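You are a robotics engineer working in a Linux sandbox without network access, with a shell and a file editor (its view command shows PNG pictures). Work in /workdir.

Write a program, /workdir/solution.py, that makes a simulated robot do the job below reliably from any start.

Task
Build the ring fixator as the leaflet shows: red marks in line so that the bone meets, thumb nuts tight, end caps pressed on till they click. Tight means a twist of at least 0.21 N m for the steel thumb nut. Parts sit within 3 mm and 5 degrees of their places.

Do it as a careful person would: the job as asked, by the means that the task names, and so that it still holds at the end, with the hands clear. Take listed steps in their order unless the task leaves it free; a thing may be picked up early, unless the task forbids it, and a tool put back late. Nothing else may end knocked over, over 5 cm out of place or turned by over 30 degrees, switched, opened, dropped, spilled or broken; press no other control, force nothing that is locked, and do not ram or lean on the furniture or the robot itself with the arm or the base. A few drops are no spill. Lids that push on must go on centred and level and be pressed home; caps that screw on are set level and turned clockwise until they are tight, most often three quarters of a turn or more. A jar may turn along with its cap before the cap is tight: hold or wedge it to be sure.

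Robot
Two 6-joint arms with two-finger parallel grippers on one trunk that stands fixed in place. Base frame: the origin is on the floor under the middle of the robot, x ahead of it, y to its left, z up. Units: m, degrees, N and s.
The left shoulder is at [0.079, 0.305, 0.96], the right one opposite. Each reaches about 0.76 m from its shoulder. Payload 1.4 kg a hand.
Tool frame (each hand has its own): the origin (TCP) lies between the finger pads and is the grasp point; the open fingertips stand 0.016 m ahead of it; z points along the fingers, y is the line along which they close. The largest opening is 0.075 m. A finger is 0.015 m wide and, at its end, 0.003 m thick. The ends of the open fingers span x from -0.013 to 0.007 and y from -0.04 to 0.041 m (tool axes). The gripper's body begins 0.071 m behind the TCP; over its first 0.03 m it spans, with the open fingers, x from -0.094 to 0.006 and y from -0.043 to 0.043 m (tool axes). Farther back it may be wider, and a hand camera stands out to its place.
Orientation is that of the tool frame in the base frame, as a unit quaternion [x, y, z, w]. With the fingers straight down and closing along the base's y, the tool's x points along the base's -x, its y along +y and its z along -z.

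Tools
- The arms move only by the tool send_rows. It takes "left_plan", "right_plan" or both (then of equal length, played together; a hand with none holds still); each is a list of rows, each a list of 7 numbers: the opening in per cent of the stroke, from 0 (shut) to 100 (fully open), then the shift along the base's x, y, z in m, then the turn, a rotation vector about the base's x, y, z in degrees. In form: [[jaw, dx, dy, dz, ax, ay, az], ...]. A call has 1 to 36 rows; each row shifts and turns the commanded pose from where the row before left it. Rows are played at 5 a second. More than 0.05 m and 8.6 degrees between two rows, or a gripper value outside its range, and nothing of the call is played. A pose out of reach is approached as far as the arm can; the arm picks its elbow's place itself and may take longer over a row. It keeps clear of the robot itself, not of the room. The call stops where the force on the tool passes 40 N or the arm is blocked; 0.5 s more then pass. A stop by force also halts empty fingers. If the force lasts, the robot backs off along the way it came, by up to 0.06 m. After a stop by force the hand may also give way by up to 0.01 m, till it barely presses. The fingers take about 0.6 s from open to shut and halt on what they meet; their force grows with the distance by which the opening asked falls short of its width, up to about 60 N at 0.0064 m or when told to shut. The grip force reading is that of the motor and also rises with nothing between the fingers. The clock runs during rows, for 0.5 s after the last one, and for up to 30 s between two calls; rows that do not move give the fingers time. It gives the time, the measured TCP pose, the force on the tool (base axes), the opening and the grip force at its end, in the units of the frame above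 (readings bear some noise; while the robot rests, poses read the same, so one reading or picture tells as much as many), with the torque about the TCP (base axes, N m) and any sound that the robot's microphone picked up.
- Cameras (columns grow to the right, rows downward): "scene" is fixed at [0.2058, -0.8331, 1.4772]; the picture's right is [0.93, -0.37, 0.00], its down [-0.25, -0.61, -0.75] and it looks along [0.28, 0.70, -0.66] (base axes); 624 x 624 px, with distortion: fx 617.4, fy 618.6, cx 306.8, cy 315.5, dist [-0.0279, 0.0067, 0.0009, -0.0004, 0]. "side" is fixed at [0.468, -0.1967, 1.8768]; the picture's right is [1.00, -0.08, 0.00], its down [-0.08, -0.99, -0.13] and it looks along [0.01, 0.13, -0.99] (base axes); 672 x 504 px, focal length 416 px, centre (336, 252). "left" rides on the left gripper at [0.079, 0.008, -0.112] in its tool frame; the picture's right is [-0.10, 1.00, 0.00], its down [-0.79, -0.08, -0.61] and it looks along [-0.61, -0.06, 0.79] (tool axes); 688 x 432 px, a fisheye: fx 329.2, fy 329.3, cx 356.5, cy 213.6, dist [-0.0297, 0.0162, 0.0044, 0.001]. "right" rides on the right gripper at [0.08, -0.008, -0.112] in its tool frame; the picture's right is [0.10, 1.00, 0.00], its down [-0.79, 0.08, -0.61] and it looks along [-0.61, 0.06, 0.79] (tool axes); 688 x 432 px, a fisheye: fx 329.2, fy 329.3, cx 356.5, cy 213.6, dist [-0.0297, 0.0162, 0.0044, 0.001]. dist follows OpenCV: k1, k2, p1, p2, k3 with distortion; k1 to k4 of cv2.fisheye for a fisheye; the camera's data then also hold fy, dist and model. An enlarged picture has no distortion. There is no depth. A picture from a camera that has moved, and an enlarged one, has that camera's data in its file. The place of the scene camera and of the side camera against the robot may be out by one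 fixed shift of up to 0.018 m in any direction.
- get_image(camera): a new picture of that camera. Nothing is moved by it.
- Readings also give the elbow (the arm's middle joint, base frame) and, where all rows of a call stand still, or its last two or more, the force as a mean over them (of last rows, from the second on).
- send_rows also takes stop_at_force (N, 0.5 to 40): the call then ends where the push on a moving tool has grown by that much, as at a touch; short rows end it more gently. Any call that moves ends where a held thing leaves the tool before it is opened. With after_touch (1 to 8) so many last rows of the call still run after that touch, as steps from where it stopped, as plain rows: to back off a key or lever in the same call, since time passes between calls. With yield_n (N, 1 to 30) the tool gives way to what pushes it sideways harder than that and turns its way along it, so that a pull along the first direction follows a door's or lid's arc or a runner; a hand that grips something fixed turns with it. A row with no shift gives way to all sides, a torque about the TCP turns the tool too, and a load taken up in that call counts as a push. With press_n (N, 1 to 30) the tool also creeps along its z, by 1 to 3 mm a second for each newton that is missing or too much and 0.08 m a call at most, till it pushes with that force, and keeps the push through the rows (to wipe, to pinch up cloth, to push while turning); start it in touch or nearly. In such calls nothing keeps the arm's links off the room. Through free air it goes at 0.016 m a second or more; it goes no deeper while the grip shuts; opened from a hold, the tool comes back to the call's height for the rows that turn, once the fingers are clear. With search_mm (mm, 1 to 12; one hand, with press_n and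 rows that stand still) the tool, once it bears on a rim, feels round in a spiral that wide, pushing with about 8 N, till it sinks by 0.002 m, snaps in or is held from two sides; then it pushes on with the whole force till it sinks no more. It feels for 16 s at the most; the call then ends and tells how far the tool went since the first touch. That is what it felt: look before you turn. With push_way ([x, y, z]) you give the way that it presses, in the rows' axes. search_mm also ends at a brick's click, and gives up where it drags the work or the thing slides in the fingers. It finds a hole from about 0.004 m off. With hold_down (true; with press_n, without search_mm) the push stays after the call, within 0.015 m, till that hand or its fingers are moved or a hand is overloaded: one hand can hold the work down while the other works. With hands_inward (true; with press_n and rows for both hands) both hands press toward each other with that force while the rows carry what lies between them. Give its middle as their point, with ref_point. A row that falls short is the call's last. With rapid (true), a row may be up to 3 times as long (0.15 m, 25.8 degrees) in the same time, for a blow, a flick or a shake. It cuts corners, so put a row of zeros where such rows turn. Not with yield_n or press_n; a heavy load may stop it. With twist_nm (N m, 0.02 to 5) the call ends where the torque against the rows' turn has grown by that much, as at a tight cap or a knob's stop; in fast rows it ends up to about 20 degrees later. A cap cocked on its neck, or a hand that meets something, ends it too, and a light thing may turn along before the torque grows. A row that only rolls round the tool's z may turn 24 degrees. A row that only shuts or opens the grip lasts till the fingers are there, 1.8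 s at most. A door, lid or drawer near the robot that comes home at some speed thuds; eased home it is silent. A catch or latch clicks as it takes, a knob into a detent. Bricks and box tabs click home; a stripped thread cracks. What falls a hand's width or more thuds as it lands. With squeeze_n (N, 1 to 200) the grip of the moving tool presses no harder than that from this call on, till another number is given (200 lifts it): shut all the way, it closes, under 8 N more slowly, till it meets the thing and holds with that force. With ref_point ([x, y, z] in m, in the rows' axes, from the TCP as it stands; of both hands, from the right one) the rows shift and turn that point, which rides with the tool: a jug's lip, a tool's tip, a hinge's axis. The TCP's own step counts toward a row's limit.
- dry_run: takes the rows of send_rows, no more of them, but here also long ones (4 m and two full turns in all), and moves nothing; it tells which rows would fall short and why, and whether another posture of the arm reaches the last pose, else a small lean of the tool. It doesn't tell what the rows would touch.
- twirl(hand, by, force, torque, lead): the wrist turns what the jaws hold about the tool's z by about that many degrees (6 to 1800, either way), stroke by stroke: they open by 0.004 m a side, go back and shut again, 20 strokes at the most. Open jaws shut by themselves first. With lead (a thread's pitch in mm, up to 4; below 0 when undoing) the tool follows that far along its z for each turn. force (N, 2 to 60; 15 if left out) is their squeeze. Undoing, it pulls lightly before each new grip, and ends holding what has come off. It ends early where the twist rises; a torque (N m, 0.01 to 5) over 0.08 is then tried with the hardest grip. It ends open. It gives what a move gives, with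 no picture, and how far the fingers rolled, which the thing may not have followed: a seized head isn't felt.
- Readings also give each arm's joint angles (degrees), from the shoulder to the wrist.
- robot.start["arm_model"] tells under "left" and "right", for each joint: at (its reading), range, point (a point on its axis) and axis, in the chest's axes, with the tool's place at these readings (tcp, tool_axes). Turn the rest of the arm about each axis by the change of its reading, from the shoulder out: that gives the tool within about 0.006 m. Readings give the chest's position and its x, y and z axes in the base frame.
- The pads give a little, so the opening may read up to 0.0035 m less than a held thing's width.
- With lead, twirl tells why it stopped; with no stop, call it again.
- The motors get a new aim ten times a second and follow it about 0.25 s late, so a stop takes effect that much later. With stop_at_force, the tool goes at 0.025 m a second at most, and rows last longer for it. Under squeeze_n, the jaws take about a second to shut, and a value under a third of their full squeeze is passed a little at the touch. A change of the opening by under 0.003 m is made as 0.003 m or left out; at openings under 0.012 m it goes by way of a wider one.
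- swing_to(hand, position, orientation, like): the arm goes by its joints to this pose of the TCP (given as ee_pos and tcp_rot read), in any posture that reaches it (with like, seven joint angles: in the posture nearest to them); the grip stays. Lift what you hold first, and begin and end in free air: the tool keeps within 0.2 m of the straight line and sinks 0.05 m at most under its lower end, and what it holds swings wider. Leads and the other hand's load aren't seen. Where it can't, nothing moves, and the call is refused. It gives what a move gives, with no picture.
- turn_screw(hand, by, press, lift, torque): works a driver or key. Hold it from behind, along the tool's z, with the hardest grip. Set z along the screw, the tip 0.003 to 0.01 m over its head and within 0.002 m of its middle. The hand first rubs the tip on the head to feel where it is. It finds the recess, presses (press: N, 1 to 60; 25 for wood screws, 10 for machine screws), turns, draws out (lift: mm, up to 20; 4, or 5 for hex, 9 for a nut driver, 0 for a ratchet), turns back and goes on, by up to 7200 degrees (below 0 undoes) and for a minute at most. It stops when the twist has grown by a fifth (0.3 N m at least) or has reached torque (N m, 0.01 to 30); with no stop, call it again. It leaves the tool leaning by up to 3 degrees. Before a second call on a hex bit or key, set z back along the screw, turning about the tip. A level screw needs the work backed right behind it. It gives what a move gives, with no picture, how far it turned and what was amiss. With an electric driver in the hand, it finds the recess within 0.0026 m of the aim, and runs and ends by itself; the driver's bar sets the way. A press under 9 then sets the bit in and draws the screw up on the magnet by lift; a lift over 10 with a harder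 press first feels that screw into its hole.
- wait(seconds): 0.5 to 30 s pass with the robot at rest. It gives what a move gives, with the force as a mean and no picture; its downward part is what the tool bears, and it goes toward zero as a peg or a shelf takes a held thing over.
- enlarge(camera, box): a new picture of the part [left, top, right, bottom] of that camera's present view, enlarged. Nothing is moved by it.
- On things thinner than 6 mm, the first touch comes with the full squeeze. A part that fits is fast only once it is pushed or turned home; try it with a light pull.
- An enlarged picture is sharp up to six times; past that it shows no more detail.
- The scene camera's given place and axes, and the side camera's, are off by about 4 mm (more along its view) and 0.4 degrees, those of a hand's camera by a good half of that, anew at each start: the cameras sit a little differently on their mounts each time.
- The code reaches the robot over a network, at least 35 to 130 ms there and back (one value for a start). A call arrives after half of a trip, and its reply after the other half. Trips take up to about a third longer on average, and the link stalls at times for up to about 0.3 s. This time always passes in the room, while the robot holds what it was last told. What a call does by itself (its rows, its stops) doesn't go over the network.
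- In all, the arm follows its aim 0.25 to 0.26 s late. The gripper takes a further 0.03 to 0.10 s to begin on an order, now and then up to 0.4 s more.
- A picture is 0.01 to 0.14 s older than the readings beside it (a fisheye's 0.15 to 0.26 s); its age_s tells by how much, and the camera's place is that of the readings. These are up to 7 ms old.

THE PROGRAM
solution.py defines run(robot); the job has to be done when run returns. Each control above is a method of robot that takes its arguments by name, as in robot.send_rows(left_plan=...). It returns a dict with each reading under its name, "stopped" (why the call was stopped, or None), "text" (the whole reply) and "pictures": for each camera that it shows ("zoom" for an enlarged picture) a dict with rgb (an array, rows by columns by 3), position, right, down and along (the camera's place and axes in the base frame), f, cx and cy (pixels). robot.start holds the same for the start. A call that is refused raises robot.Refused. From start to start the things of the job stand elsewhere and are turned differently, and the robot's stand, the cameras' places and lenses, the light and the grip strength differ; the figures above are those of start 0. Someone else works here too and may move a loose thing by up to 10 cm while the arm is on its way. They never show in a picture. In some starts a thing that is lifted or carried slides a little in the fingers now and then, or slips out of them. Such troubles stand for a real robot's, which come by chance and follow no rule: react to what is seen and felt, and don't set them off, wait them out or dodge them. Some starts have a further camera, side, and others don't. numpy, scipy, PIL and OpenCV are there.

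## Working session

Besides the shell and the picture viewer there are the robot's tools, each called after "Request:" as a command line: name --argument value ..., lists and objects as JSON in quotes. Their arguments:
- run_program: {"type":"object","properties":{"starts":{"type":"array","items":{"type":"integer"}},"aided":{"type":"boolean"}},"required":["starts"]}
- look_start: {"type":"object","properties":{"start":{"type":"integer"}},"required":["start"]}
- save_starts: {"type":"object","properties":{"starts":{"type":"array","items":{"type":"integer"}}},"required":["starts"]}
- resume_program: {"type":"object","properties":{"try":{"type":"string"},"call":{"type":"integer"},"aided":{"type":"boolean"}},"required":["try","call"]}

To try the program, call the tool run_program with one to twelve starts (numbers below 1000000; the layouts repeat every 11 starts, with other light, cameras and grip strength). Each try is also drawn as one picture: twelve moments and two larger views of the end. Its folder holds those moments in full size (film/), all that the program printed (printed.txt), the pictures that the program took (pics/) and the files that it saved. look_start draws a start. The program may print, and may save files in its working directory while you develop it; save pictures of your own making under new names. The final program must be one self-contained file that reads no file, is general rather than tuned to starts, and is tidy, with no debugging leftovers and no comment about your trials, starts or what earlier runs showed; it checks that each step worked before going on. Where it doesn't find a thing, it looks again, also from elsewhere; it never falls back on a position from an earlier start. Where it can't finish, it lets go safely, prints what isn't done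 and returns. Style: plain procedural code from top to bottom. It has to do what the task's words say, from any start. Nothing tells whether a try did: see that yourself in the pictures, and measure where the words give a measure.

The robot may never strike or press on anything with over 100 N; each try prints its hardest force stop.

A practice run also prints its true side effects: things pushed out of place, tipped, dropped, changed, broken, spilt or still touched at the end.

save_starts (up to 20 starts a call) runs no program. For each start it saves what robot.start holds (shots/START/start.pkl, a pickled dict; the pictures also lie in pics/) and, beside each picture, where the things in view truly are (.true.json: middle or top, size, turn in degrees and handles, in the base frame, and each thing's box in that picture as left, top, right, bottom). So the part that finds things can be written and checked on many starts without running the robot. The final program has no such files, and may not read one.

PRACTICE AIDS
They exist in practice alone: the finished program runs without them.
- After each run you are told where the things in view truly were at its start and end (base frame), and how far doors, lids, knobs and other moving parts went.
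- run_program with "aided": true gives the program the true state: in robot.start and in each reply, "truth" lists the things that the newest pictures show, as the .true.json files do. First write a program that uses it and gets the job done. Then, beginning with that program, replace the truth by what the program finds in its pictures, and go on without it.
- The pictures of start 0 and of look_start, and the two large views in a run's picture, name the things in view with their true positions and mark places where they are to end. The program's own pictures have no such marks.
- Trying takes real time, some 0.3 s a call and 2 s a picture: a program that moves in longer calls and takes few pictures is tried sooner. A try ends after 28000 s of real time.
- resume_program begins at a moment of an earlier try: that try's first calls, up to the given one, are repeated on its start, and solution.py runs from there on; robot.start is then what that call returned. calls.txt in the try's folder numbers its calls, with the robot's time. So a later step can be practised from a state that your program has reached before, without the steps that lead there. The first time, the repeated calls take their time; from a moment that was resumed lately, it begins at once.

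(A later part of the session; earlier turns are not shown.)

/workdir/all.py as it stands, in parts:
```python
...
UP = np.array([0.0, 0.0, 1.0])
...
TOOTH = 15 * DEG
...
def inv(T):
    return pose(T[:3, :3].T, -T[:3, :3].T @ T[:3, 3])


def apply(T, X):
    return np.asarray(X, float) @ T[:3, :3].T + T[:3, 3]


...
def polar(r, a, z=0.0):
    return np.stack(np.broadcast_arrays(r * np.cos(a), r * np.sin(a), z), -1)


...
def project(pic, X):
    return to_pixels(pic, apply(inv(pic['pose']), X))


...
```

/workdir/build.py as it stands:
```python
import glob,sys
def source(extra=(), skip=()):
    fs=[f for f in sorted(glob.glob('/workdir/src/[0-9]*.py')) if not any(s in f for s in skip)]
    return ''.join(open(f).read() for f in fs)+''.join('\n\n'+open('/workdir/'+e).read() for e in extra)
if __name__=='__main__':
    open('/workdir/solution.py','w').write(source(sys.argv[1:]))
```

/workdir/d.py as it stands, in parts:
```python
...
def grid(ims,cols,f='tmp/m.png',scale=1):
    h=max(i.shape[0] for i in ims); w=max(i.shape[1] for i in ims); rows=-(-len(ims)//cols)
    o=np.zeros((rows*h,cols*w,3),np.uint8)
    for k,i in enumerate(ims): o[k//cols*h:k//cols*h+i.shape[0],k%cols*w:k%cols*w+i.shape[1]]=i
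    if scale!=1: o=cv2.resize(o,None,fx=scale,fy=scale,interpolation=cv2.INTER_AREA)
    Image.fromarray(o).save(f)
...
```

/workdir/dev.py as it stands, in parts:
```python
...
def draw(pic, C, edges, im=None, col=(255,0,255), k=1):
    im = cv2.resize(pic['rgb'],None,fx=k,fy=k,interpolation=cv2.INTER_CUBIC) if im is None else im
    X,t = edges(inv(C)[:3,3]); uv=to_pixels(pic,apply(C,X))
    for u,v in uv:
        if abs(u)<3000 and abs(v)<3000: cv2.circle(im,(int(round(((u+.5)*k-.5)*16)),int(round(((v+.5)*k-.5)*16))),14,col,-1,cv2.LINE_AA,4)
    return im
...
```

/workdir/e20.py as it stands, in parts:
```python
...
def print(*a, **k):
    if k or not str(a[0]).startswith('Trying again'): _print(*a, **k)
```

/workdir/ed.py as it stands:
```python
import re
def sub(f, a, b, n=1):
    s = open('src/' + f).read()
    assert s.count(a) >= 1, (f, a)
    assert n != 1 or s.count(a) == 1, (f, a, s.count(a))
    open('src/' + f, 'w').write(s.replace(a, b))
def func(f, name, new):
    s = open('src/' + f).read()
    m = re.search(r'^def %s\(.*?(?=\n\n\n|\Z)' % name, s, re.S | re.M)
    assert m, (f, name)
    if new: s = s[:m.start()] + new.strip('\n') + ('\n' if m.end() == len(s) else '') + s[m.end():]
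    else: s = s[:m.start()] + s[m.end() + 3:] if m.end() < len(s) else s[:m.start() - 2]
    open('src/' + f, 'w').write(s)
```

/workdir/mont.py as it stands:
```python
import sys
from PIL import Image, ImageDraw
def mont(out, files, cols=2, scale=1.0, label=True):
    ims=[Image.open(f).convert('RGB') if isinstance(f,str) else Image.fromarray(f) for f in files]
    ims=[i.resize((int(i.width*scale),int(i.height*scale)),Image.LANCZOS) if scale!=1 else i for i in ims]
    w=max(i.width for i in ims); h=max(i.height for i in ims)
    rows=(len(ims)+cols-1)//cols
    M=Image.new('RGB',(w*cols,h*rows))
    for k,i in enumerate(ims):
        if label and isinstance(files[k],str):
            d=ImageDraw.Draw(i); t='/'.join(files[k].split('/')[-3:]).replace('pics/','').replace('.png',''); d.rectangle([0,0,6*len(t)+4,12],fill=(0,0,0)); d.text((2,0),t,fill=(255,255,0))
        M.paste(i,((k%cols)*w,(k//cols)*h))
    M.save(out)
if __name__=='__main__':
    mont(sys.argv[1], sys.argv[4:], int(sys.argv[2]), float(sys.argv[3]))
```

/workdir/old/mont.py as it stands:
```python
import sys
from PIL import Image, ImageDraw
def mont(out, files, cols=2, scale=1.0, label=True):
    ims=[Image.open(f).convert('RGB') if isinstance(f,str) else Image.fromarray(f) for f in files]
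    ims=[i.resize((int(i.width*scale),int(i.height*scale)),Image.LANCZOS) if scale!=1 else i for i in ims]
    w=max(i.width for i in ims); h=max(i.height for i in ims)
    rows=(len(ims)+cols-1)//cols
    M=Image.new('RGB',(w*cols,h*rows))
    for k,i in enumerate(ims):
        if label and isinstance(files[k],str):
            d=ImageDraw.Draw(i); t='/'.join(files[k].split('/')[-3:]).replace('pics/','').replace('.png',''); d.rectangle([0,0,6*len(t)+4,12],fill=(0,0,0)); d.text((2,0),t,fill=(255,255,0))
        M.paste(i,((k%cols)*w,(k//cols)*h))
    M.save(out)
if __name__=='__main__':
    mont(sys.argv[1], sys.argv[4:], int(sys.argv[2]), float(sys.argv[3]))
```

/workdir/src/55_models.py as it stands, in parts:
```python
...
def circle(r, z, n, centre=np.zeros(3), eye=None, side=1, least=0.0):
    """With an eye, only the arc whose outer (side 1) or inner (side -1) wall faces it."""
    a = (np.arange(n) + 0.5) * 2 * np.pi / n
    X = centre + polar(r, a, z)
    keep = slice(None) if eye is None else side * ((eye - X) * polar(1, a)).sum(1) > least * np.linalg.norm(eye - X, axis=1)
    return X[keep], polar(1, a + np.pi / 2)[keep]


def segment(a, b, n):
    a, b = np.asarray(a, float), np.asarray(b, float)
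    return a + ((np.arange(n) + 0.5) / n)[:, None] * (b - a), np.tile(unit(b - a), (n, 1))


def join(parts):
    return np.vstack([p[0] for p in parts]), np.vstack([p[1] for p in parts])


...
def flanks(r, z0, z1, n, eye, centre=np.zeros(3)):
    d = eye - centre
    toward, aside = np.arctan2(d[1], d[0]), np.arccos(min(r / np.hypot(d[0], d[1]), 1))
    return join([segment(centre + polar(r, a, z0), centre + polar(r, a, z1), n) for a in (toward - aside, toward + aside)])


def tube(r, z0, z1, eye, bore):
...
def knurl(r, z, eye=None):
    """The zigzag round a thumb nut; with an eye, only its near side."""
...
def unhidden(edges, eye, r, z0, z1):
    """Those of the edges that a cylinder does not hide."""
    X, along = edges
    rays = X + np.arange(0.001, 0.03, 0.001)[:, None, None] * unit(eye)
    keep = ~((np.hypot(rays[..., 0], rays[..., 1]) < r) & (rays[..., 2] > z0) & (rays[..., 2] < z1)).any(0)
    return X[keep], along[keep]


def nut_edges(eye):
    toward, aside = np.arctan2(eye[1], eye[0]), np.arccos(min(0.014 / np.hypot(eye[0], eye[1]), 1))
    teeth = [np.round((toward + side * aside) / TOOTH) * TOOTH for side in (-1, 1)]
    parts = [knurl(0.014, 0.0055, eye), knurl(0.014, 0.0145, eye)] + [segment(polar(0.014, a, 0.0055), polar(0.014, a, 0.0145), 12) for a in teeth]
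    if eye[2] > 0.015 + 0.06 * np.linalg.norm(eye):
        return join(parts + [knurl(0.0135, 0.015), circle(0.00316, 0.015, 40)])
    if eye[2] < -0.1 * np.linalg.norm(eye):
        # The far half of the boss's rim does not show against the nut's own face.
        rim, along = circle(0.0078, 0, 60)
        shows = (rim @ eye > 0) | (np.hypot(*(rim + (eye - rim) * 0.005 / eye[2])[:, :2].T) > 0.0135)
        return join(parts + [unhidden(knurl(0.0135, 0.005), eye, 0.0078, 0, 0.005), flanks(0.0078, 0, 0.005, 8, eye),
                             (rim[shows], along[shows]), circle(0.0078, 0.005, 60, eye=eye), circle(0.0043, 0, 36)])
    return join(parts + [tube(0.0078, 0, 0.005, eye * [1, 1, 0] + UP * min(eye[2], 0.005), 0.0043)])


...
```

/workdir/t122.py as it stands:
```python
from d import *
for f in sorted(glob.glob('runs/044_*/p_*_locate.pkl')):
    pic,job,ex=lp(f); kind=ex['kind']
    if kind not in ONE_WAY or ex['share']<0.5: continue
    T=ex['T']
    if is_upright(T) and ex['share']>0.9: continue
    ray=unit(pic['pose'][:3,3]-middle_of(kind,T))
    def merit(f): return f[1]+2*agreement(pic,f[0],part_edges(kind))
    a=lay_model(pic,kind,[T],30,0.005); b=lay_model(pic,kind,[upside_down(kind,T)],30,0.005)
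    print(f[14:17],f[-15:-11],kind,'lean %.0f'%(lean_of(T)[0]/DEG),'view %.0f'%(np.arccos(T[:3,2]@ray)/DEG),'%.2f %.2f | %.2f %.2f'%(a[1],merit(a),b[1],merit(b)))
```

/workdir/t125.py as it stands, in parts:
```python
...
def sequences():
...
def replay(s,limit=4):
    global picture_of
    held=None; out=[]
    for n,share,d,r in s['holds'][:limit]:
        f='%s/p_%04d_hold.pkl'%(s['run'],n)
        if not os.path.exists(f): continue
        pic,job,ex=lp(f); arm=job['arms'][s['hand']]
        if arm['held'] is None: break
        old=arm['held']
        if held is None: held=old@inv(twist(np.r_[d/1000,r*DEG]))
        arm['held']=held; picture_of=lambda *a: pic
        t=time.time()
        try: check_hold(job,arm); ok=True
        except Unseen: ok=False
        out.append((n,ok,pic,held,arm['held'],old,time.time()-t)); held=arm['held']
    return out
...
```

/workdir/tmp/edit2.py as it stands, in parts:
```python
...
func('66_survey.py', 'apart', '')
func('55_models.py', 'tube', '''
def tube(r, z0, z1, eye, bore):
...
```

View /workdir/tmp/m.png

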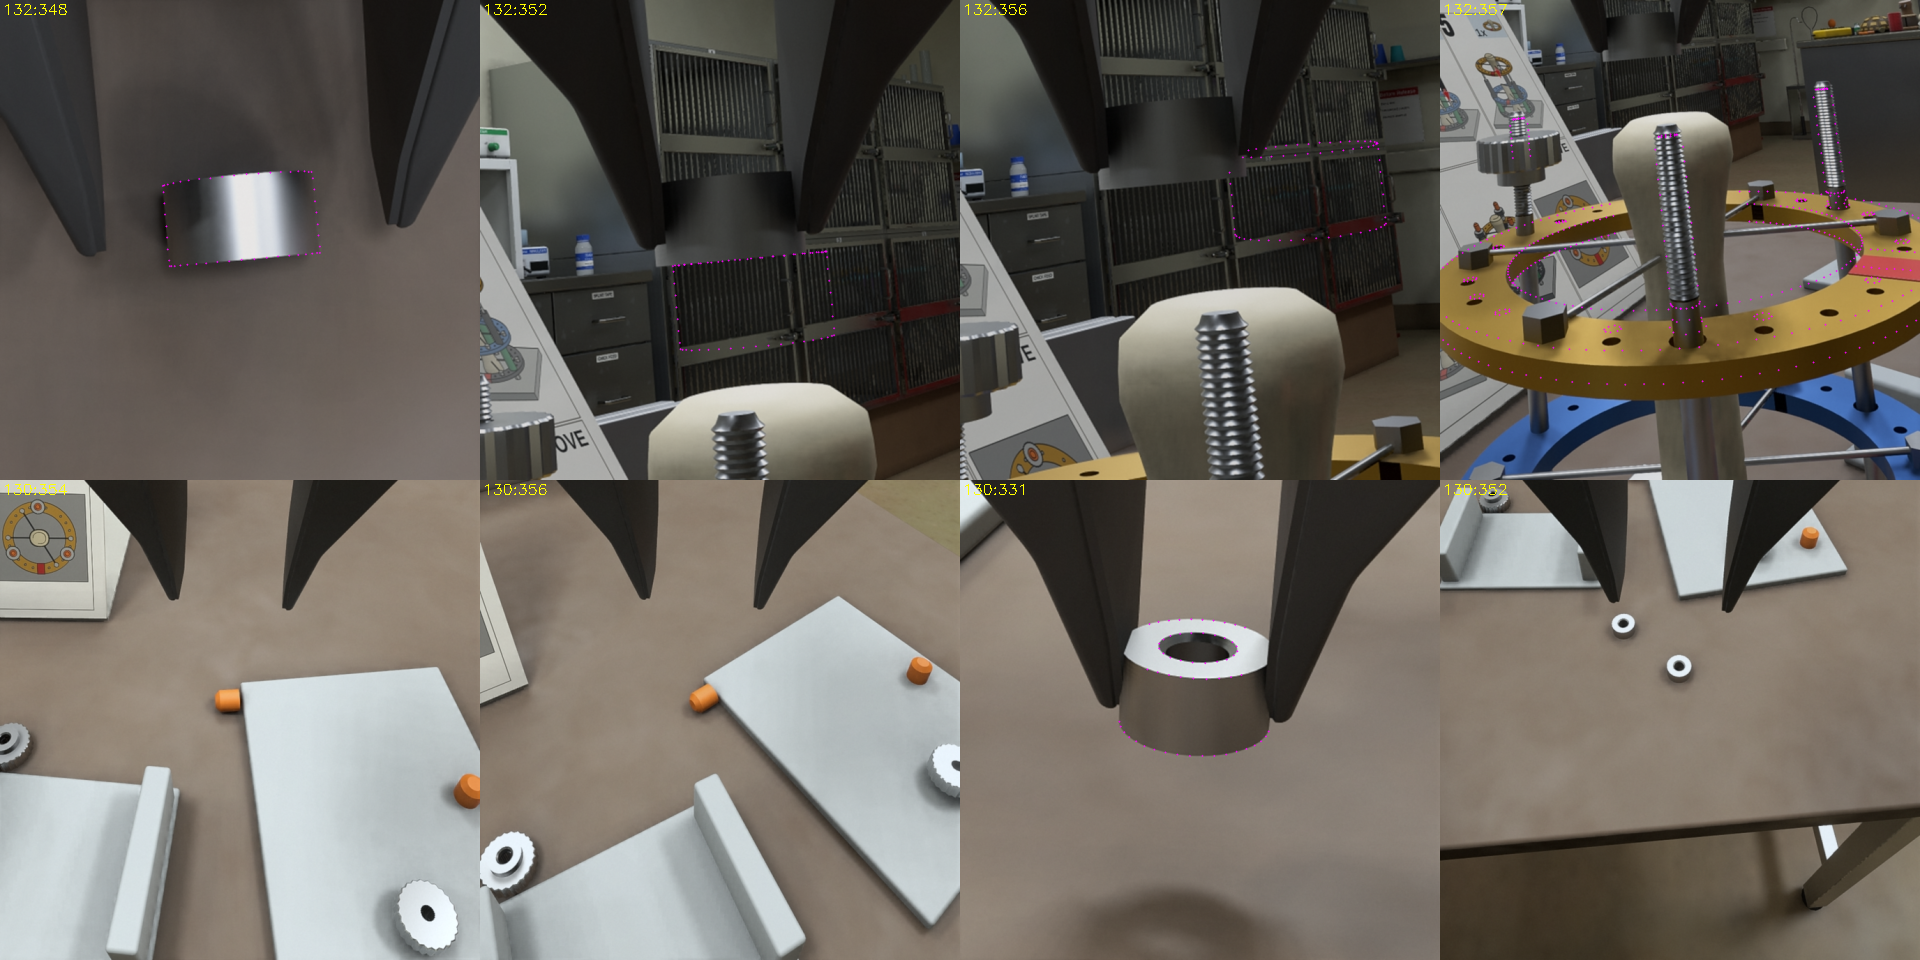

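```bash
cd /workdir && sed -i 's/    global picture_of/    import d as D/; s/; picture_of=lambda \*a: pic/; D.picture_of=lambda *a: pic/' t125.py && time python3 t125.py
```

```text
033_start81 338 long spacer 35 True prior [-0.2 -0.   8.5] new [ 7.7  0.3 21.6] old [ 7.7  0.3 21.6] 0.1s
033_start81 342 long spacer 35 True prior [ 7.7  0.3 21.6] new [ 7.6  0.3 21.9] old [ 7.6  0.3 21.9] 0.1s
033_start81 347 long spacer 35 True prior [ 7.6  0.3 21.9] new [ 7.6  0.3 21.8] old [ 7.6  0.3 21.8] 0.1s
033_start81 350 long spacer 35 True prior [ 7.6  0.3 21.8] new [ 7.6  0.3 21.9] old [ 7.6  0.3 21.9] 0.1s
033_start93 1271 end cap 80 True prior [-2.1  0.  12.3] new [-1.2 -0.   9.8] old [-1.3 -0.1  9.9] 0.4s
033_start93 1289 end cap 60 True prior [-0.8 -0.  11.9] new [-0.6 -0.1 12.5] old [-0.5 -0.1 12.1] 0.4s
033_start93 1292 end cap 60 True prior [-0.6 -0.1 12.5] new [-0.4 -0.1 12.2] old [-0.4 -0.1 11.9] 0.4s
033_start93 1300 end cap 60 True prior [-0.4 -0.1 12.2] new [-0.4 -0.1 11.9] old [-0.3 -0.1 11.7] 0.4s
033_start93 1303 end cap 60 True prior [-0.4 -0.1 11.9] new [ 0.1 -0.4 11.5] old [-0.  -0.4 11.8] 0.4s
033_start93 1308 end cap 60 True prior [ 0.1 -0.4 11.5] new [-3.1 -0.5 11.3] old [-0.8 -5.5  7.6] 0.1s
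034_start101 277 long spacer 50 True prior [0.5 0.1 9.8] new [-0.8  0.3 12.7] old [-0.8  0.3 12.7] 0.0s
034_start101 281 long spacer 50 True prior [-0.8  0.3 12.7] new [-2.3  0.1 15.5] old [-2.3  0.1 15.5] 0.3s
034_start101 290 long spacer 50 True prior [-2.3  0.1 15.5] new [-0.6  0.1 14.8] old [-0.6  0.1 14.8] 0.3s
034_start101 293 long spacer 50 True prior [-0.6  0.1 14.8] new [0.8 0.8 9.8] old [0.8 0.8 9.8] 0.1s
034_start101 298 long spacer 50 True prior [0.8 0.8 9.8] new [0.9 0.9 9.6] old [0.9 0.9 9.6] 0.1s
039_start107 736 thumb nut 50 True prior [-0.  -0.   9.4] new [1.5 0.3 9.1] old [-0.  -0.   9.4] 0.1s
039_start107 738 thumb nut 50 True prior [1.5 0.3 9.1] new [1.5 0.3 9. ] old [1.6 0.4 8.9] 0.1s
041_start106 933 thumb nut 55 True prior [ 0.7 -0.   9. ] new [ 0.5 -1.1  8. ] old [ 3.5 -1.   4.4] 0.6s
041_start106 937 thumb nut 55 True prior [ 0.5 -1.1  8. ] new [ 0.3 -0.7  9.6] old [ 3.4 -0.9  3.6] 0.6s
041_start106 941 thumb nut 55 True prior [ 0.3 -0.7  9.6] new [ 0.3 -1.1  9.6] old [-5.9 -1.7  1.1] 0.6s
041_start106 946 thumb nut 55 True prior [ 0.3 -1.1  9.6] new [ 0.3 -0.8  9.5] old [-4.5 -1.7 -1.3] 0.6s
041_start106 951 thumb nut 55 True prior [ 0.3 -0.8  9.5] new [ 0.2 -0.8  9.5] old [ 3.6 -1.   3.3] 0.6s
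041_start107 180 blue ring 30 True prior [0.3 0.  9.1] new [ 0.6 -0.6  9.4] old [ 0.6 -0.6  9.4] 0.1s
041_start107 184 blue ring 30 True prior [ 0.6 -0.6  9.4] new [ 4.1 -0.6 15. ] old [ 4.1 -0.6 15. ] 0.1s
041_start107 188 blue ring 30 True prior [ 4.1 -0.6 15. ] new [ 4.1 -0.6 15. ] old [ 4.1 -0.6 15. ] 0.1s
041_start107 256 long spacer 35 True prior [-0.1  0.   9.2] new [ 1.2 -0.8 14.1] old [ 2.8 -0.7 14.3] 0.4s
041_start107 258 long spacer 35 True prior [ 1.2 -0.8 14.1] new [ 3.  -0.5 11.6] old [ 2.6 -0.6 12.2] 0.4s
041_start107 262 long spacer 35 True prior [ 3.  -0.5 11.6] new [ 2.5 -0.7 14.7] old [ 2.5 -0.7 14.7] 0.1s
041_start107 266 long spacer 35 True prior [ 2.5 -0.7 14.7] new [ 3.  -0.5 11.5] old [ 3.  -0.5 11.5] 0.4s
041_start107 270 long spacer 35 True prior [ 3.  -0.5 11.5] new [ 3.  -0.5 11.7] old [ 3.  -0.5 11.7] 0.4s
041_start109 652 thumb nut 65 True prior [-0.1 -0.   9.8] new [-1.7 -0.6 13.9] old [9.6 0.2 9.6] 0.2s
041_start109 656 thumb nut 65 True prior [-1.7 -0.6 13.9] new [-1.8 -0.6 14.2] old [9.6 0.2 9.6] 0.1s
041_start109 665 thumb nut 65 True prior [-1.8 -0.6 14.2] new [-1.8 -0.6 15.2] old [0.3 3.3 9.4] 0.6s
041_start109 668 thumb nut 65 True prior [-1.8 -0.6 15.2] new [-1.8 -0.5 15.1] old [-1.8 -0.5 15. ] 0.7s
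041_start109 672 thumb nut 65 True prior [-1.8 -0.5 15.1] new [-1.9 -0.5 15.2] old [-1.8 -0.5 15.2] 0.7s
041_start110 857 thumb nut 55 True prior [-0.2  0.   8.9] new [ 0.8 -0.1  3.2] old [-10.3   2.3   3.7] 0.6s
041_start110 861 thumb nut 55 True prior [ 0.8 -0.1  3.2] new [ 0.9 -0.1  2.9] old [-1.8  0.1  8. ] 0.6s
041_start110 866 thumb nut 55 True prior [ 0.9 -0.1  2.9] new [ 1.3 -0.1  2.6] old [ 0.8 -0.1  3.2] 0.6s
041_start110 870 thumb nut 55 True prior [ 1.3 -0.1  2.6] new [ 0.9 -0.1  3.2] old [ 0.8 -0.1  3.2] 0.6s
041_start110 884 thumb nut 55 True prior [ 0.9 -0.1  3.2] new [ 1.  -0.1  2.9] old [ 1.  -0.1  2.9] 0.6s
041_start110 983 thumb nut 55 True prior [0.1 0.  9.2] new [-2.1  0.1  9.2] old [0.1 0.  9.2] 0.1s
041_start110 985 thumb nut 55 True prior [-2.1  0.1  9.2] new [-1.7  0.4  8.6] old [-1.8  0.4  8.7] 0.1s
044_start132 352 collar 60 True prior [-1.6 -0.  13. ] new [-2.9 -0.8 12.6] old [ 6.2 -3.1 14.6] 0.1s
044_start132 356 collar 60 True prior [-2.9 -0.8 12.6] new [-2.9 -1.2 12.5] old [  3.9 -16.1  13.5] 0.1s
044_start132 359 collar 60 True prior [-2.9 -1.2 12.5] new [-2.9 -1.2 12.4] old [ 2.5 -8.9 15.5] 0.1s
044_start132 362 collar 60 True prior [-2.9 -1.2 12.4] new [-2.9 -1.2 12.6] old [ 0.6 -3.5 16.8] 0.1s
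044_start132 366 collar 60 True prior [-2.9 -1.2 12.6] new [-3.3 -1.2 12.2] old [ 9.4 -8.9 18.4] 0.4s
real	0m16.786s
user	0m16.510s
sys	0m0.211s
```

View /workdir/tmp/m.png

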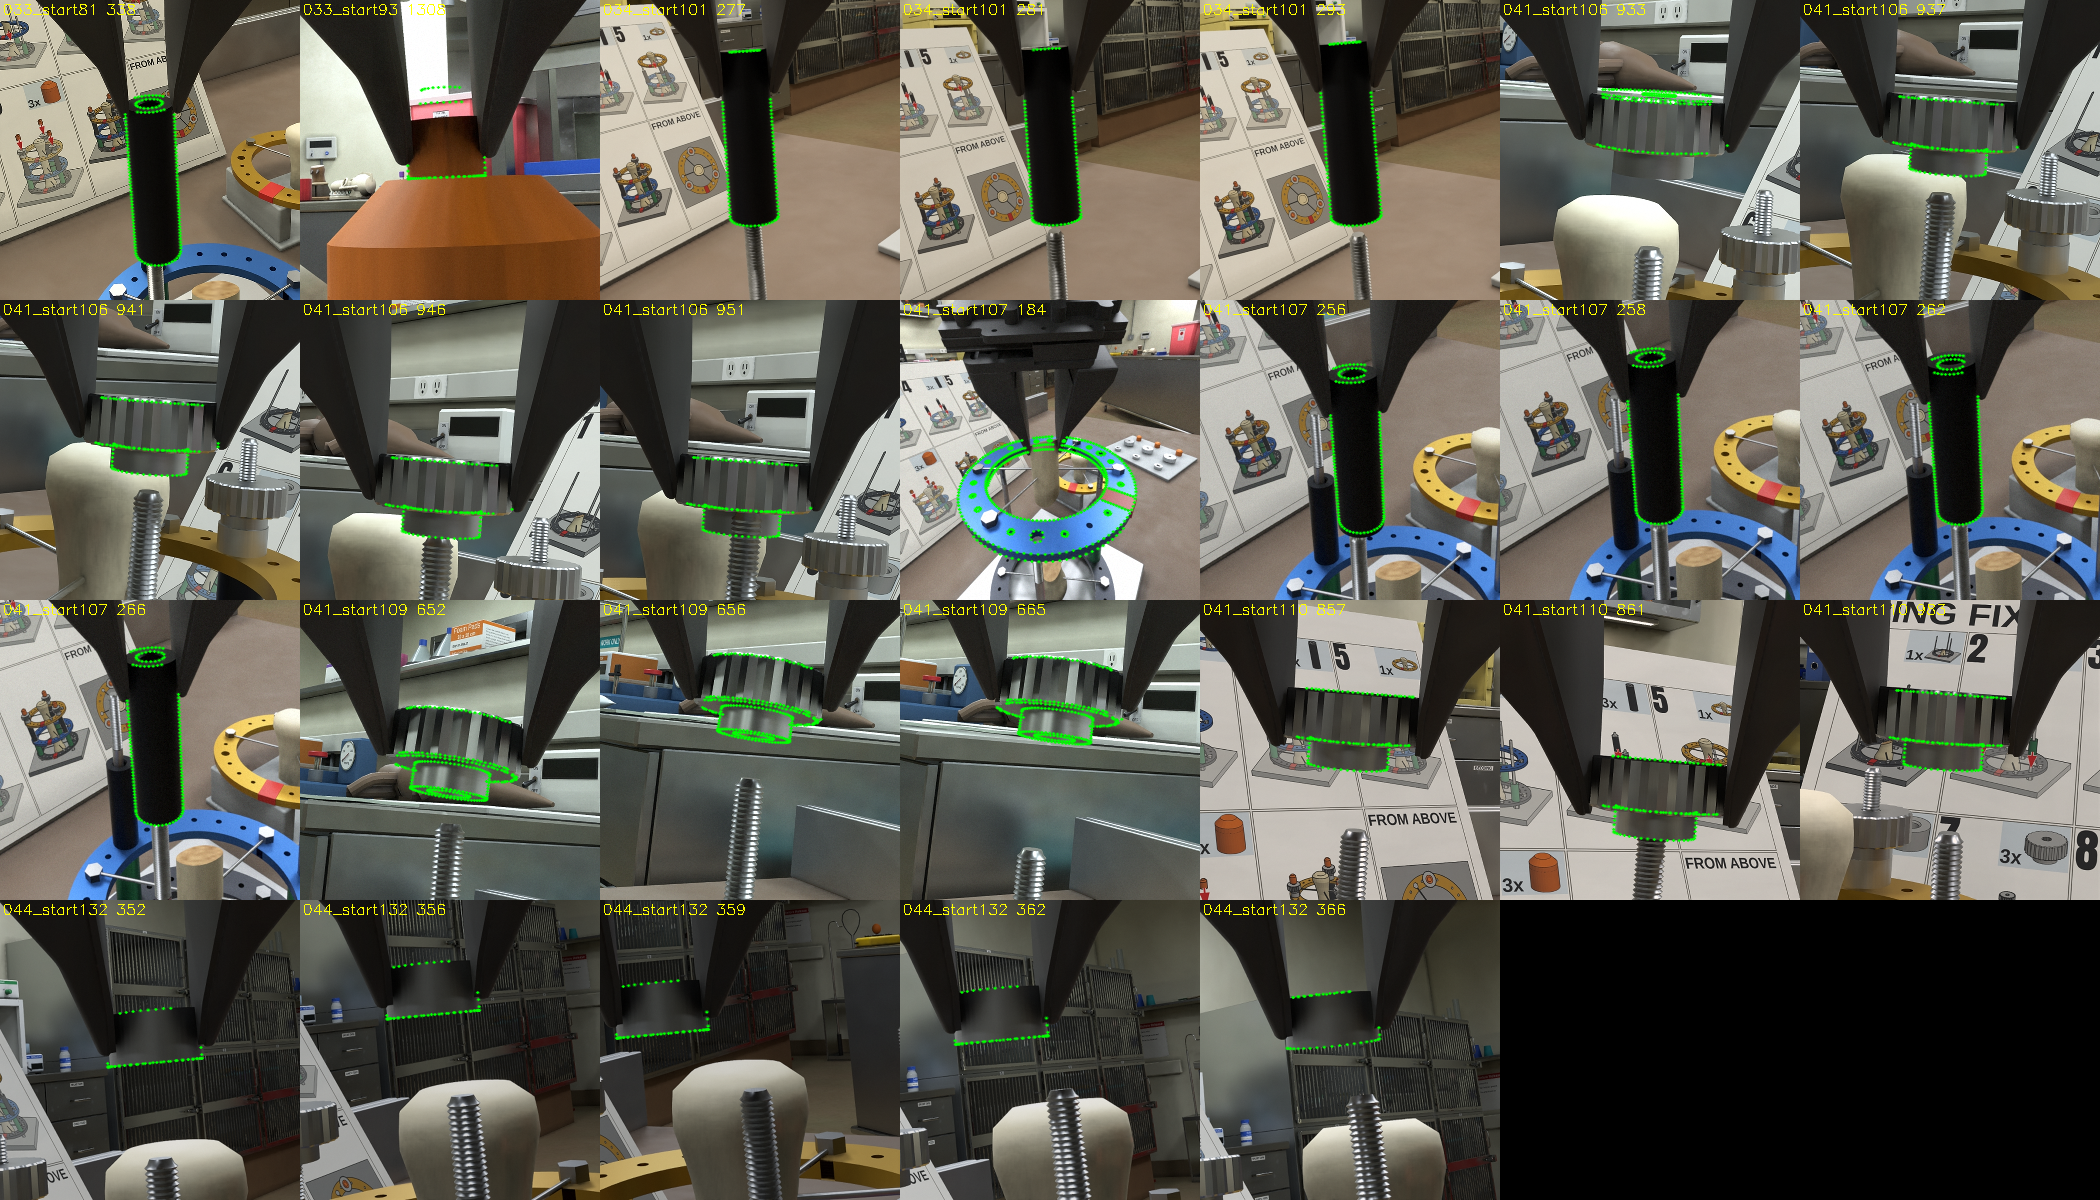

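```bash
cd /workdir && cat > t126.py <<'E'
from t125 import *
from collections import Counter
S=sequences()
print(sorted(Counter((s['kind'],s['tilt']) for s in S if s['tilt']>=50 and '044' not in s['run']).items()), len([s for s in S if '044' not in s['run']]))
ims=[]
for s in S:
    if s['kind']=='thumb nut' and s['tilt']>=50 and s['tilt']<70:
        o=replay(s,2)
        print(s['run'][5:],s['tilt'],[(n,(apply(b,UP*0.013)*1000).round(1)) for n,ok,pic,a,b,old,t in o], (apply(o[0][3],UP*0.013)*1000).round(1))
        if '041_start110' in s['run']:
            for n,ok,pic,a,b,old,t in o:
                c=project(pic,apply(pic['tool']@b,UP*0.008)[None])[0]*2
                im=draw(pic,pic['tool']@b,nut_edges,k=2,col=(0,255,0)); u,v=c.astype(int)
                ims.append(im[max(v-200,0):v+200,max(u-320,0):u+320][::-1,::-1])
grid(ims,2)
E
python3 t126.py
```

```text
[(('collar', 50), 13), (('collar', 55), 3), (('collar', 65), 1), (('end cap', 50), 4), (('end cap', 55), 6), (('end cap', 60), 1), (('end cap', 80), 1), (('end cap', 145), 1), (('long spacer', 50), 11), (('long spacer', 60), 6), (('short spacer', 55), 21), (('short spacer', 60), 7), (('short spacer', 110), 1), (('thumb nut', 50), 11), (('thumb nut', 55), 6), (('thumb nut', 65), 1)] 622
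034_start96 50 [(669, array([ 1.5,  0.5, 10.1])), (673, array([ 1.4,  0.5, 10.2]))] [ 0.5 -0.   9.8]
034_start98 50 [(603, array([ 1.1, -0.1,  8.6])), (607, array([ 1.1, -0.1,  8.7]))] [-0.9 -0.   9. ]
037_start98 50 [(547, array([ 1.3, -0.2,  8.9])), (551, array([ 1.3, -0.2,  9. ]))] [-1.  0.  9.]
039_start107 50 [(736, array([1.5, 0.3, 9.1])), (738, array([1.5, 0.3, 9. ]))] [-0.  -0.   9.4]
039_start107 50 [(775, array([2.1, 0.4, 9.5])), (778, array([2. , 0.4, 9.7]))] [ 0.2 -0.   9.9]
039_start109 50 [(644, array([ 0.8, -0.3,  8.6])), (647, array([ 0.7, -0.3,  8.7]))] [-0.3 -0.   9.4]
041_start106 50 [(468, array([ 1.9, -0.8,  7.3]))] [ 0.8 -0.1  8.7]
041_start106 55 [(933, array([ 0.5, -1.1,  8. ])), (937, array([ 0.3, -0.7,  9.6]))] [ 0.7 -0.   9. ]
041_start108 50 [(440, array([-0.2,  0.9,  9.1]))] [-0.7 -0.   9.6]
041_start108 55 [(465, array([-0.7,  0.7,  9.9])), (468, array([-0.6,  1. ,  9.7]))] [-0.   0.  10.8]
041_start109 50 [(435, array([ 1.6, -0.8,  7.6]))] [ 0.6 -0.   8.8]
041_start109 65 [(652, array([-1.7, -0.6, 13.9])), (656, array([-1.8, -0.6, 14.2]))] [-0.1 -0.   9.8]
041_start110 50 [(471, array([1.6, 0.3, 7.2]))] [0.4 0.  8.3]
041_start110 55 [(857, array([ 0.8, -0.1,  3.2])), (861, array([ 0.9, -0.1,  2.9]))] [-0.2  0.   8.9]
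041_start110 55 [(983, array([-2.1,  0.1,  9.2])), (985, array([-1.7,  0.4,  8.6]))] [0.1 0.  9.2]
041_start110 55 [(1029, array([-2.2,  0.1,  8.4])), (1033, array([-2.2,  0.2,  8.3]))] [-1.1 -0.   9. ]
041_start111 50 [(446, array([1.1, 0.7, 8.2]))] [-0.2 -0.   9.2]
041_start111 55 [(633, array([0.1, 0.5, 9.2])), (637, array([0.1, 0.5, 9.2]))] [ 0.8 -0.   9.2]
044_start128 50 [(202, array([-0.3, -0.6,  7.8])), (206, array([-0.4, -0.7,  8. ]))] [-1.5 -0.   9. ]
044_start132 65 [(288, array([ 1.8, -1.1, 10.4])), (292, array([ 1.8, -1.1, 10.3]))] [0.9 0.  9.6]
```

View /workdir/tmp/m.png

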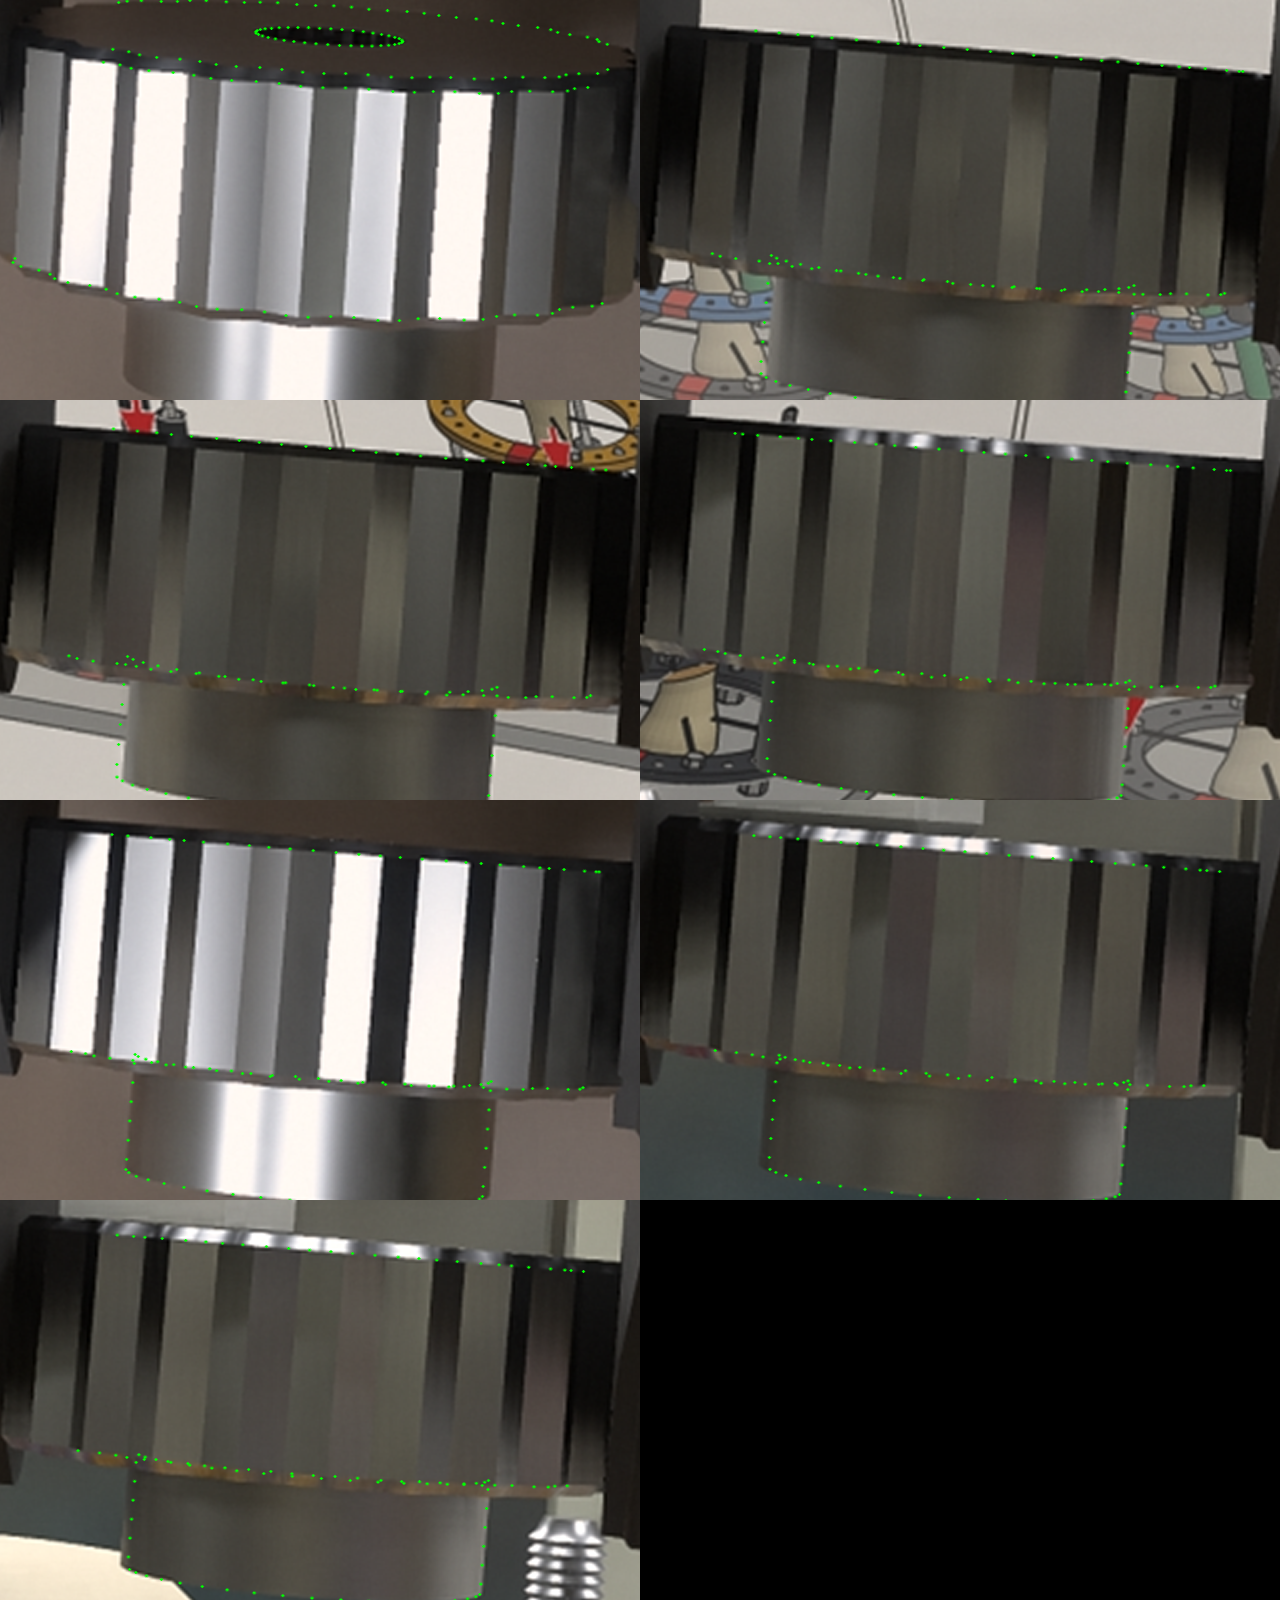

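```bash
cd /workdir && python3 - <<'E'
from ed import *
sub('55_models.py',"""    return join(parts + [tube(0.0078, 0, 0.005, eye * [1, 1, 0] + UP * min(eye[2], 0.005), 0.0043)])
""","""    return join(parts + [knurl(0.0135, 0.005, eye), knurl(0.0135, 0.015, eye), flanks(0.0078, 0, 0.004, 12, eye), circle(0.0078, 0, 60, eye=eye)])
""")
E
python3 t126.py | tail -21; python3 t122.py | awk '$8>80 && $8<100'
```

```text
[(('collar', 50), 13), (('collar', 55), 3), (('collar', 65), 1), (('end cap', 50), 4), (('end cap', 55), 6), (('end cap', 60), 1), (('end cap', 80), 1), (('end cap', 145), 1), (('long spacer', 50), 11), (('long spacer', 60), 6), (('short spacer', 55), 21), (('short spacer', 60), 7), (('short spacer', 110), 1), (('thumb nut', 50), 11), (('thumb nut', 55), 6), (('thumb nut', 65), 1)] 622
034_start96 50 [(669, array([ 1.5,  0.5, 10.1])), (673, array([ 1.4,  0.5, 10.2]))] [ 0.5 -0.   9.8]
034_start98 50 [(603, array([ 1.1, -0.1,  8.6])), (607, array([ 1.1, -0.1,  8.7]))] [-0.9 -0.   9. ]
037_start98 50 [(547, array([ 1.3, -0.2,  8.9])), (551, array([ 1.3, -0.2,  9. ]))] [-1.  0.  9.]
039_start107 50 [(736, array([1.5, 0.3, 9.1])), (738, array([1.5, 0.3, 9. ]))] [-0.  -0.   9.4]
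039_start107 50 [(775, array([2.1, 0.4, 9.5])), (778, array([2. , 0.4, 9.7]))] [ 0.2 -0.   9.9]
039_start109 50 [(644, array([ 0.8, -0.3,  8.6])), (647, array([ 0.7, -0.3,  8.7]))] [-0.3 -0.   9.4]
041_start106 50 [(468, array([ 1.9, -0.8,  7.3]))] [ 0.8 -0.1  8.7]
041_start106 55 [(933, array([ 0.4, -0.7,  9.2])), (937, array([ 0.5, -0.7,  9.1]))] [ 0.7 -0.   9. ]
041_start108 50 [(440, array([-0.2,  0.9,  9.1]))] [-0.7 -0.   9.6]
041_start108 55 [(465, array([-0.6,  0.7,  9.7])), (468, array([-0.6,  1. ,  9.5]))] [-0.   0.  10.8]
041_start109 50 [(435, array([ 1.6, -0.8,  7.6]))] [ 0.6 -0.   8.8]
041_start109 65 [(652, array([-1.7, -0.6, 13.9])), (656, array([-1.8, -0.6, 14.2]))] [-0.1 -0.   9.8]
041_start110 50 [(471, array([1.6, 0.3, 7.2]))] [0.4 0.  8.3]
041_start110 55 [(857, array([-2.1,  0.1,  8.5])), (861, array([-2. ,  0.1,  8.3]))] [-0.2  0.   8.9]
041_start110 55 [(983, array([-1.9,  0. ,  8.9])), (985, array([-1.7,  0.3,  8.5]))] [0.1 0.  9.2]
041_start110 55 [(1029, array([-1.9,  0.4,  7.7])), (1033, array([-2.1,  0.1,  8.1]))] [-1.1 -0.   9. ]
041_start111 50 [(446, array([1.1, 0.7, 8.2]))] [-0.2 -0.   9.2]
041_start111 55 [(633, array([0.2, 0.5, 9.1])), (637, array([2.3, 0.5, 4.9]))] [ 0.8 -0.   9.2]
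044_start128 50 [(202, array([-0.3, -0.6,  7.8])), (206, array([-0.4, -0.7,  8. ]))] [-1.5 -0.   9. ]
044_start132 65 [(288, array([ 1.9, -1.1, 10.2])), (292, array([ 2. , -1. , 10.1]))] [0.9 0.  9.6]
126 0168 thumb nut lean 180 view 99 0.82 2.21 | 0.27 0.59
126 0186 thumb nut lean 90 view 87 0.92 2.31 | 0.32 0.52
126 0189 thumb nut lean 90 view 96 0.84 2.13 | 0.33 0.55
127 0176 thumb nut lean 90 view 86 0.85 2.04 | 0.38 0.47
127 0179 thumb nut lean 90 view 95 0.83 2.13 | 0.38 0.66
127 0211 thumb nut lean 90 view 86 0.86 2.16 | 0.39 0.52
127 0214 thumb nut lean 90 view 95 0.81 2.07 | 0.37 0.60
128 0145 thumb nut lean 14 view 82 0.94 2.49 | 0.36 0.57
128 0181 thumb nut lean 14 view 82 0.97 2.27 | 0.39 0.60
128 0198 thumb nut lean 13 view 82 0.95 2.41 | 0.43 0.87
132 0185 thumb nut lean 91 view 88 0.82 2.11 | 0.38 0.45
132 0188 thumb nut lean 90 view 96 0.90 2.19 | 0.42 0.66
132 0280 thumb nut lean 91 view 88 0.88 2.16 | 0.36 0.51
132 0284 thumb nut lean 90 view 95 0.87 2.04 | 0.39 0.67
```

```bash
cd /workdir && python3 - <<'E'
from ed import *
func('55_models.py','nut_edges','''def nut_edges(eye):
    toward, aside = np.arctan2(eye[1], eye[0]), np.arccos(min(0.014 / np.hypot(eye[0], eye[1]), 1))
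    teeth, rise = [np.round((toward + side * aside) / TOOTH) * TOOTH for side in (-1, 1)], (eye[2] - 0.015) / np.linalg.norm(eye)
    parts = [knurl(0.014, 0.0055, eye), knurl(0.014, 0.0145, eye)] + [segment(polar(0.014, a, 0.0055), polar(0.014, a, 0.0145), 12) for a in teeth]
    if eye[2] < -0.1 * np.linalg.norm(eye):
        # The far half of the boss's rim does not show against the nut's own face.
        rim, along = circle(0.0078, 0, 60)
        shows = (rim @ eye > 0) | (np.hypot(*(rim + (eye - rim) * 0.005 / eye[2])[:, :2].T) > 0.0135)
        return join(parts + [unhidden(knurl(0.0135, 0.005), eye, 0.0078, 0, 0.005), flanks(0.0078, 0, 0.005, 8, eye),
                             (rim[shows], along[shows]), circle(0.0078, 0.005, 60, eye=eye), circle(0.0043, 0, 36)])
    if rise < 0.15:
        boss = join([flanks(0.0078, 0, 0.004, 12, eye), circle(0.0078, 0, 60, eye=eye)])
        parts += [knurl(0.0135, 0.005, eye), unhidden(boss, eye, 0.0135, 0.005, 0.015)]
    return join(parts + ([knurl(0.0135, 0.015), circle(0.00316, 0.015, 40)] if rise > 0.06 else [knurl(0.0135, 0.015, eye)]))
''')
E
python3 t126.py | tail -20
```

```text
034_start96 50 [(669, array([1.7, 0.5, 9.8])), (673, array([1.6, 0.4, 9.9]))] [ 0.5 -0.   9.8]
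034_start98 50 [(603, array([ 1.3, -0.1,  8.4])), (607, array([ 1.3, -0.1,  8.3]))] [-0.9 -0.   9. ]
037_start98 50 [(547, array([ 1.6, -0.3,  8.5])), (551, array([ 1.6, -0.2,  8.5]))] [-1.  0.  9.]
039_start107 50 [(736, array([1.7, 0.2, 8.7])), (738, array([1.6, 0.2, 8.8]))] [-0.  -0.   9.4]
039_start107 50 [(775, array([2.3, 0.4, 9.2])), (778, array([2.2, 0.3, 9.4]))] [ 0.2 -0.   9.9]
039_start109 50 [(644, array([ 0.9, -0.2,  8.3])), (647, array([ 0.9, -0.2,  8.5]))] [-0.3 -0.   9.4]
041_start106 50 [(468, array([ 2. , -0.8,  7. ]))] [ 0.8 -0.1  8.7]
041_start106 55 [(933, array([ 0.4, -0.7,  9.2])), (937, array([ 0.5, -0.7,  9.1]))] [ 0.7 -0.   9. ]
041_start108 50 [(440, array([-0.1,  0.9,  8.9]))] [-0.7 -0.   9.6]
041_start108 55 [(465, array([-0.6,  0.7,  9.7])), (468, array([-0.6,  1. ,  9.5]))] [-0.   0.  10.8]
041_start109 50 [(435, array([ 1.7, -0.7,  7.4]))] [ 0.6 -0.   8.8]
041_start109 65 [(652, array([-1.7, -0.6, 13.9])), (656, array([-1.8, -0.6, 14.2]))] [-0.1 -0.   9.8]
041_start110 50 [(471, array([1.7, 0.4, 7. ]))] [0.4 0.  8.3]
041_start110 55 [(857, array([-2.1,  0.1,  8.5])), (861, array([-2. ,  0.1,  8.3]))] [-0.2  0.   8.9]
041_start110 55 [(983, array([-1.9,  0. ,  8.9])), (985, array([-1.7,  0.3,  8.5]))] [0.1 0.  9.2]
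041_start110 55 [(1029, array([-1.9,  0.4,  7.7])), (1033, array([-2.1,  0.1,  8.1]))] [-1.1 -0.   9. ]
041_start111 50 [(446, array([1.4, 0.8, 7.8]))] [-0.2 -0.   9.2]
041_start111 55 [(633, array([0.2, 0.5, 9.1])), (637, array([2.3, 0.5, 4.9]))] [ 0.8 -0.   9.2]
044_start128 50 [(202, array([-0.1, -0.8,  7.5])), (206, array([-0.2, -0.8,  7.7]))] [-1.5 -0.   9. ]
044_start132 65 [(288, array([ 1.9, -1.1, 10.2])), (292, array([ 2. , -1. , 10.1]))] [0.9 0.  9.6]
```

```bash
cd /workdir && cat > t127.py <<'E'
from t125 import *
import d as D
s=[s for s in sequences() if '041_start111' in s['run'] and s['holds'][0][0]==633][0]
f0=D.fit_part
def fp(pic,kind,T,*a):
    r=f0(pic,kind,T,*a); H=inv(pic['tool'])@r[0]; eye=apply(inv(r[0]),pic['pose'][:3,3])
    print((apply(inv(pic['tool'])@T,UP*0.013)*1000).round(1),(apply(H,UP*0.013)*1000).round(1),'%.2f'%r[1],'rise %.2f'%((eye[2]-.015)/np.linalg.norm(eye))); return r
D.fit_part=fp
ims=[]
for n,ok,pic,a,b,old,t in replay(s,2):
    c=project(pic,apply(pic['tool']@b,UP*0.008)[None])[0]*2
    im=draw(pic,pic['tool']@b,nut_edges,k=2,col=(0,255,0)); u,v=c.astype(int)
    ims.append(im[max(v-250,0):v+250,max(u-350,0):u+350][::-1,::-1])
grid(ims,2)
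E
python3 t127.py
```

```text
[1.6 0.6 6.5] [0.2 0.5 9.1] 0.91 rise 0.01
[1.4 0.6 6.7] [2.3 0.5 4.9] 0.80 rise 0.03
[1.4 0.6 6.7] [2.3 0.5 4.9] 0.80 rise 0.03
[1.  0.5 6.4] [2.4 0.6 4. ] 0.53 rise 0.08
[1.  0.5 6.4] [2.4 0.6 4. ] 0.53 rise 0.08
[1.1 0.5 8.1] [2.2 0.5 5.1] 0.80 rise 0.02
[1.1 0.5 8.1] [2.2 0.5 5.1] 0.80 rise 0.02
[0.1 0.4 5.9] [-0.1  0.5  6.2] 0.47 rise 0.13
[0.1 0.4 5.9] [-0.1  0.5  6.2] 0.47 rise 0.13
[-6.3  0.7  1.7] [-4.6  0.8 -0.6] 0.40 rise -0.21
[ 0.3  0.5 10.8] [0.4 0.6 9.4] 0.53 rise -0.06
[-0.8 -3.4  5.4] [-0.2 -3.3  4.7] 0.43 rise 0.19
[-2.9  0.7  8.8] [-0.6  0.7  5.4] 0.46 rise 0.19
[-5.3 -1.1  2.4] [-4.5 -1.3  1.4] 0.39 rise -0.28
[ 0.8  0.5 11. ] [ 0.3  0.5 11.2] 0.43 rise -0.16
[-3.3 -4.1  5.3] [-2.6 -4.1  4.3] 0.39 rise 0.24
[2.9 0.4 7.6] [2.9 0.6 7.5] 0.33 rise 0.29
[-6.1 -1.1  3.6] [-4.8 -1.3  1.5] 0.36 rise -0.31
[ 0.7  0.6 12.6] [ 1.   0.5 11.8] 0.25 rise -0.24
```

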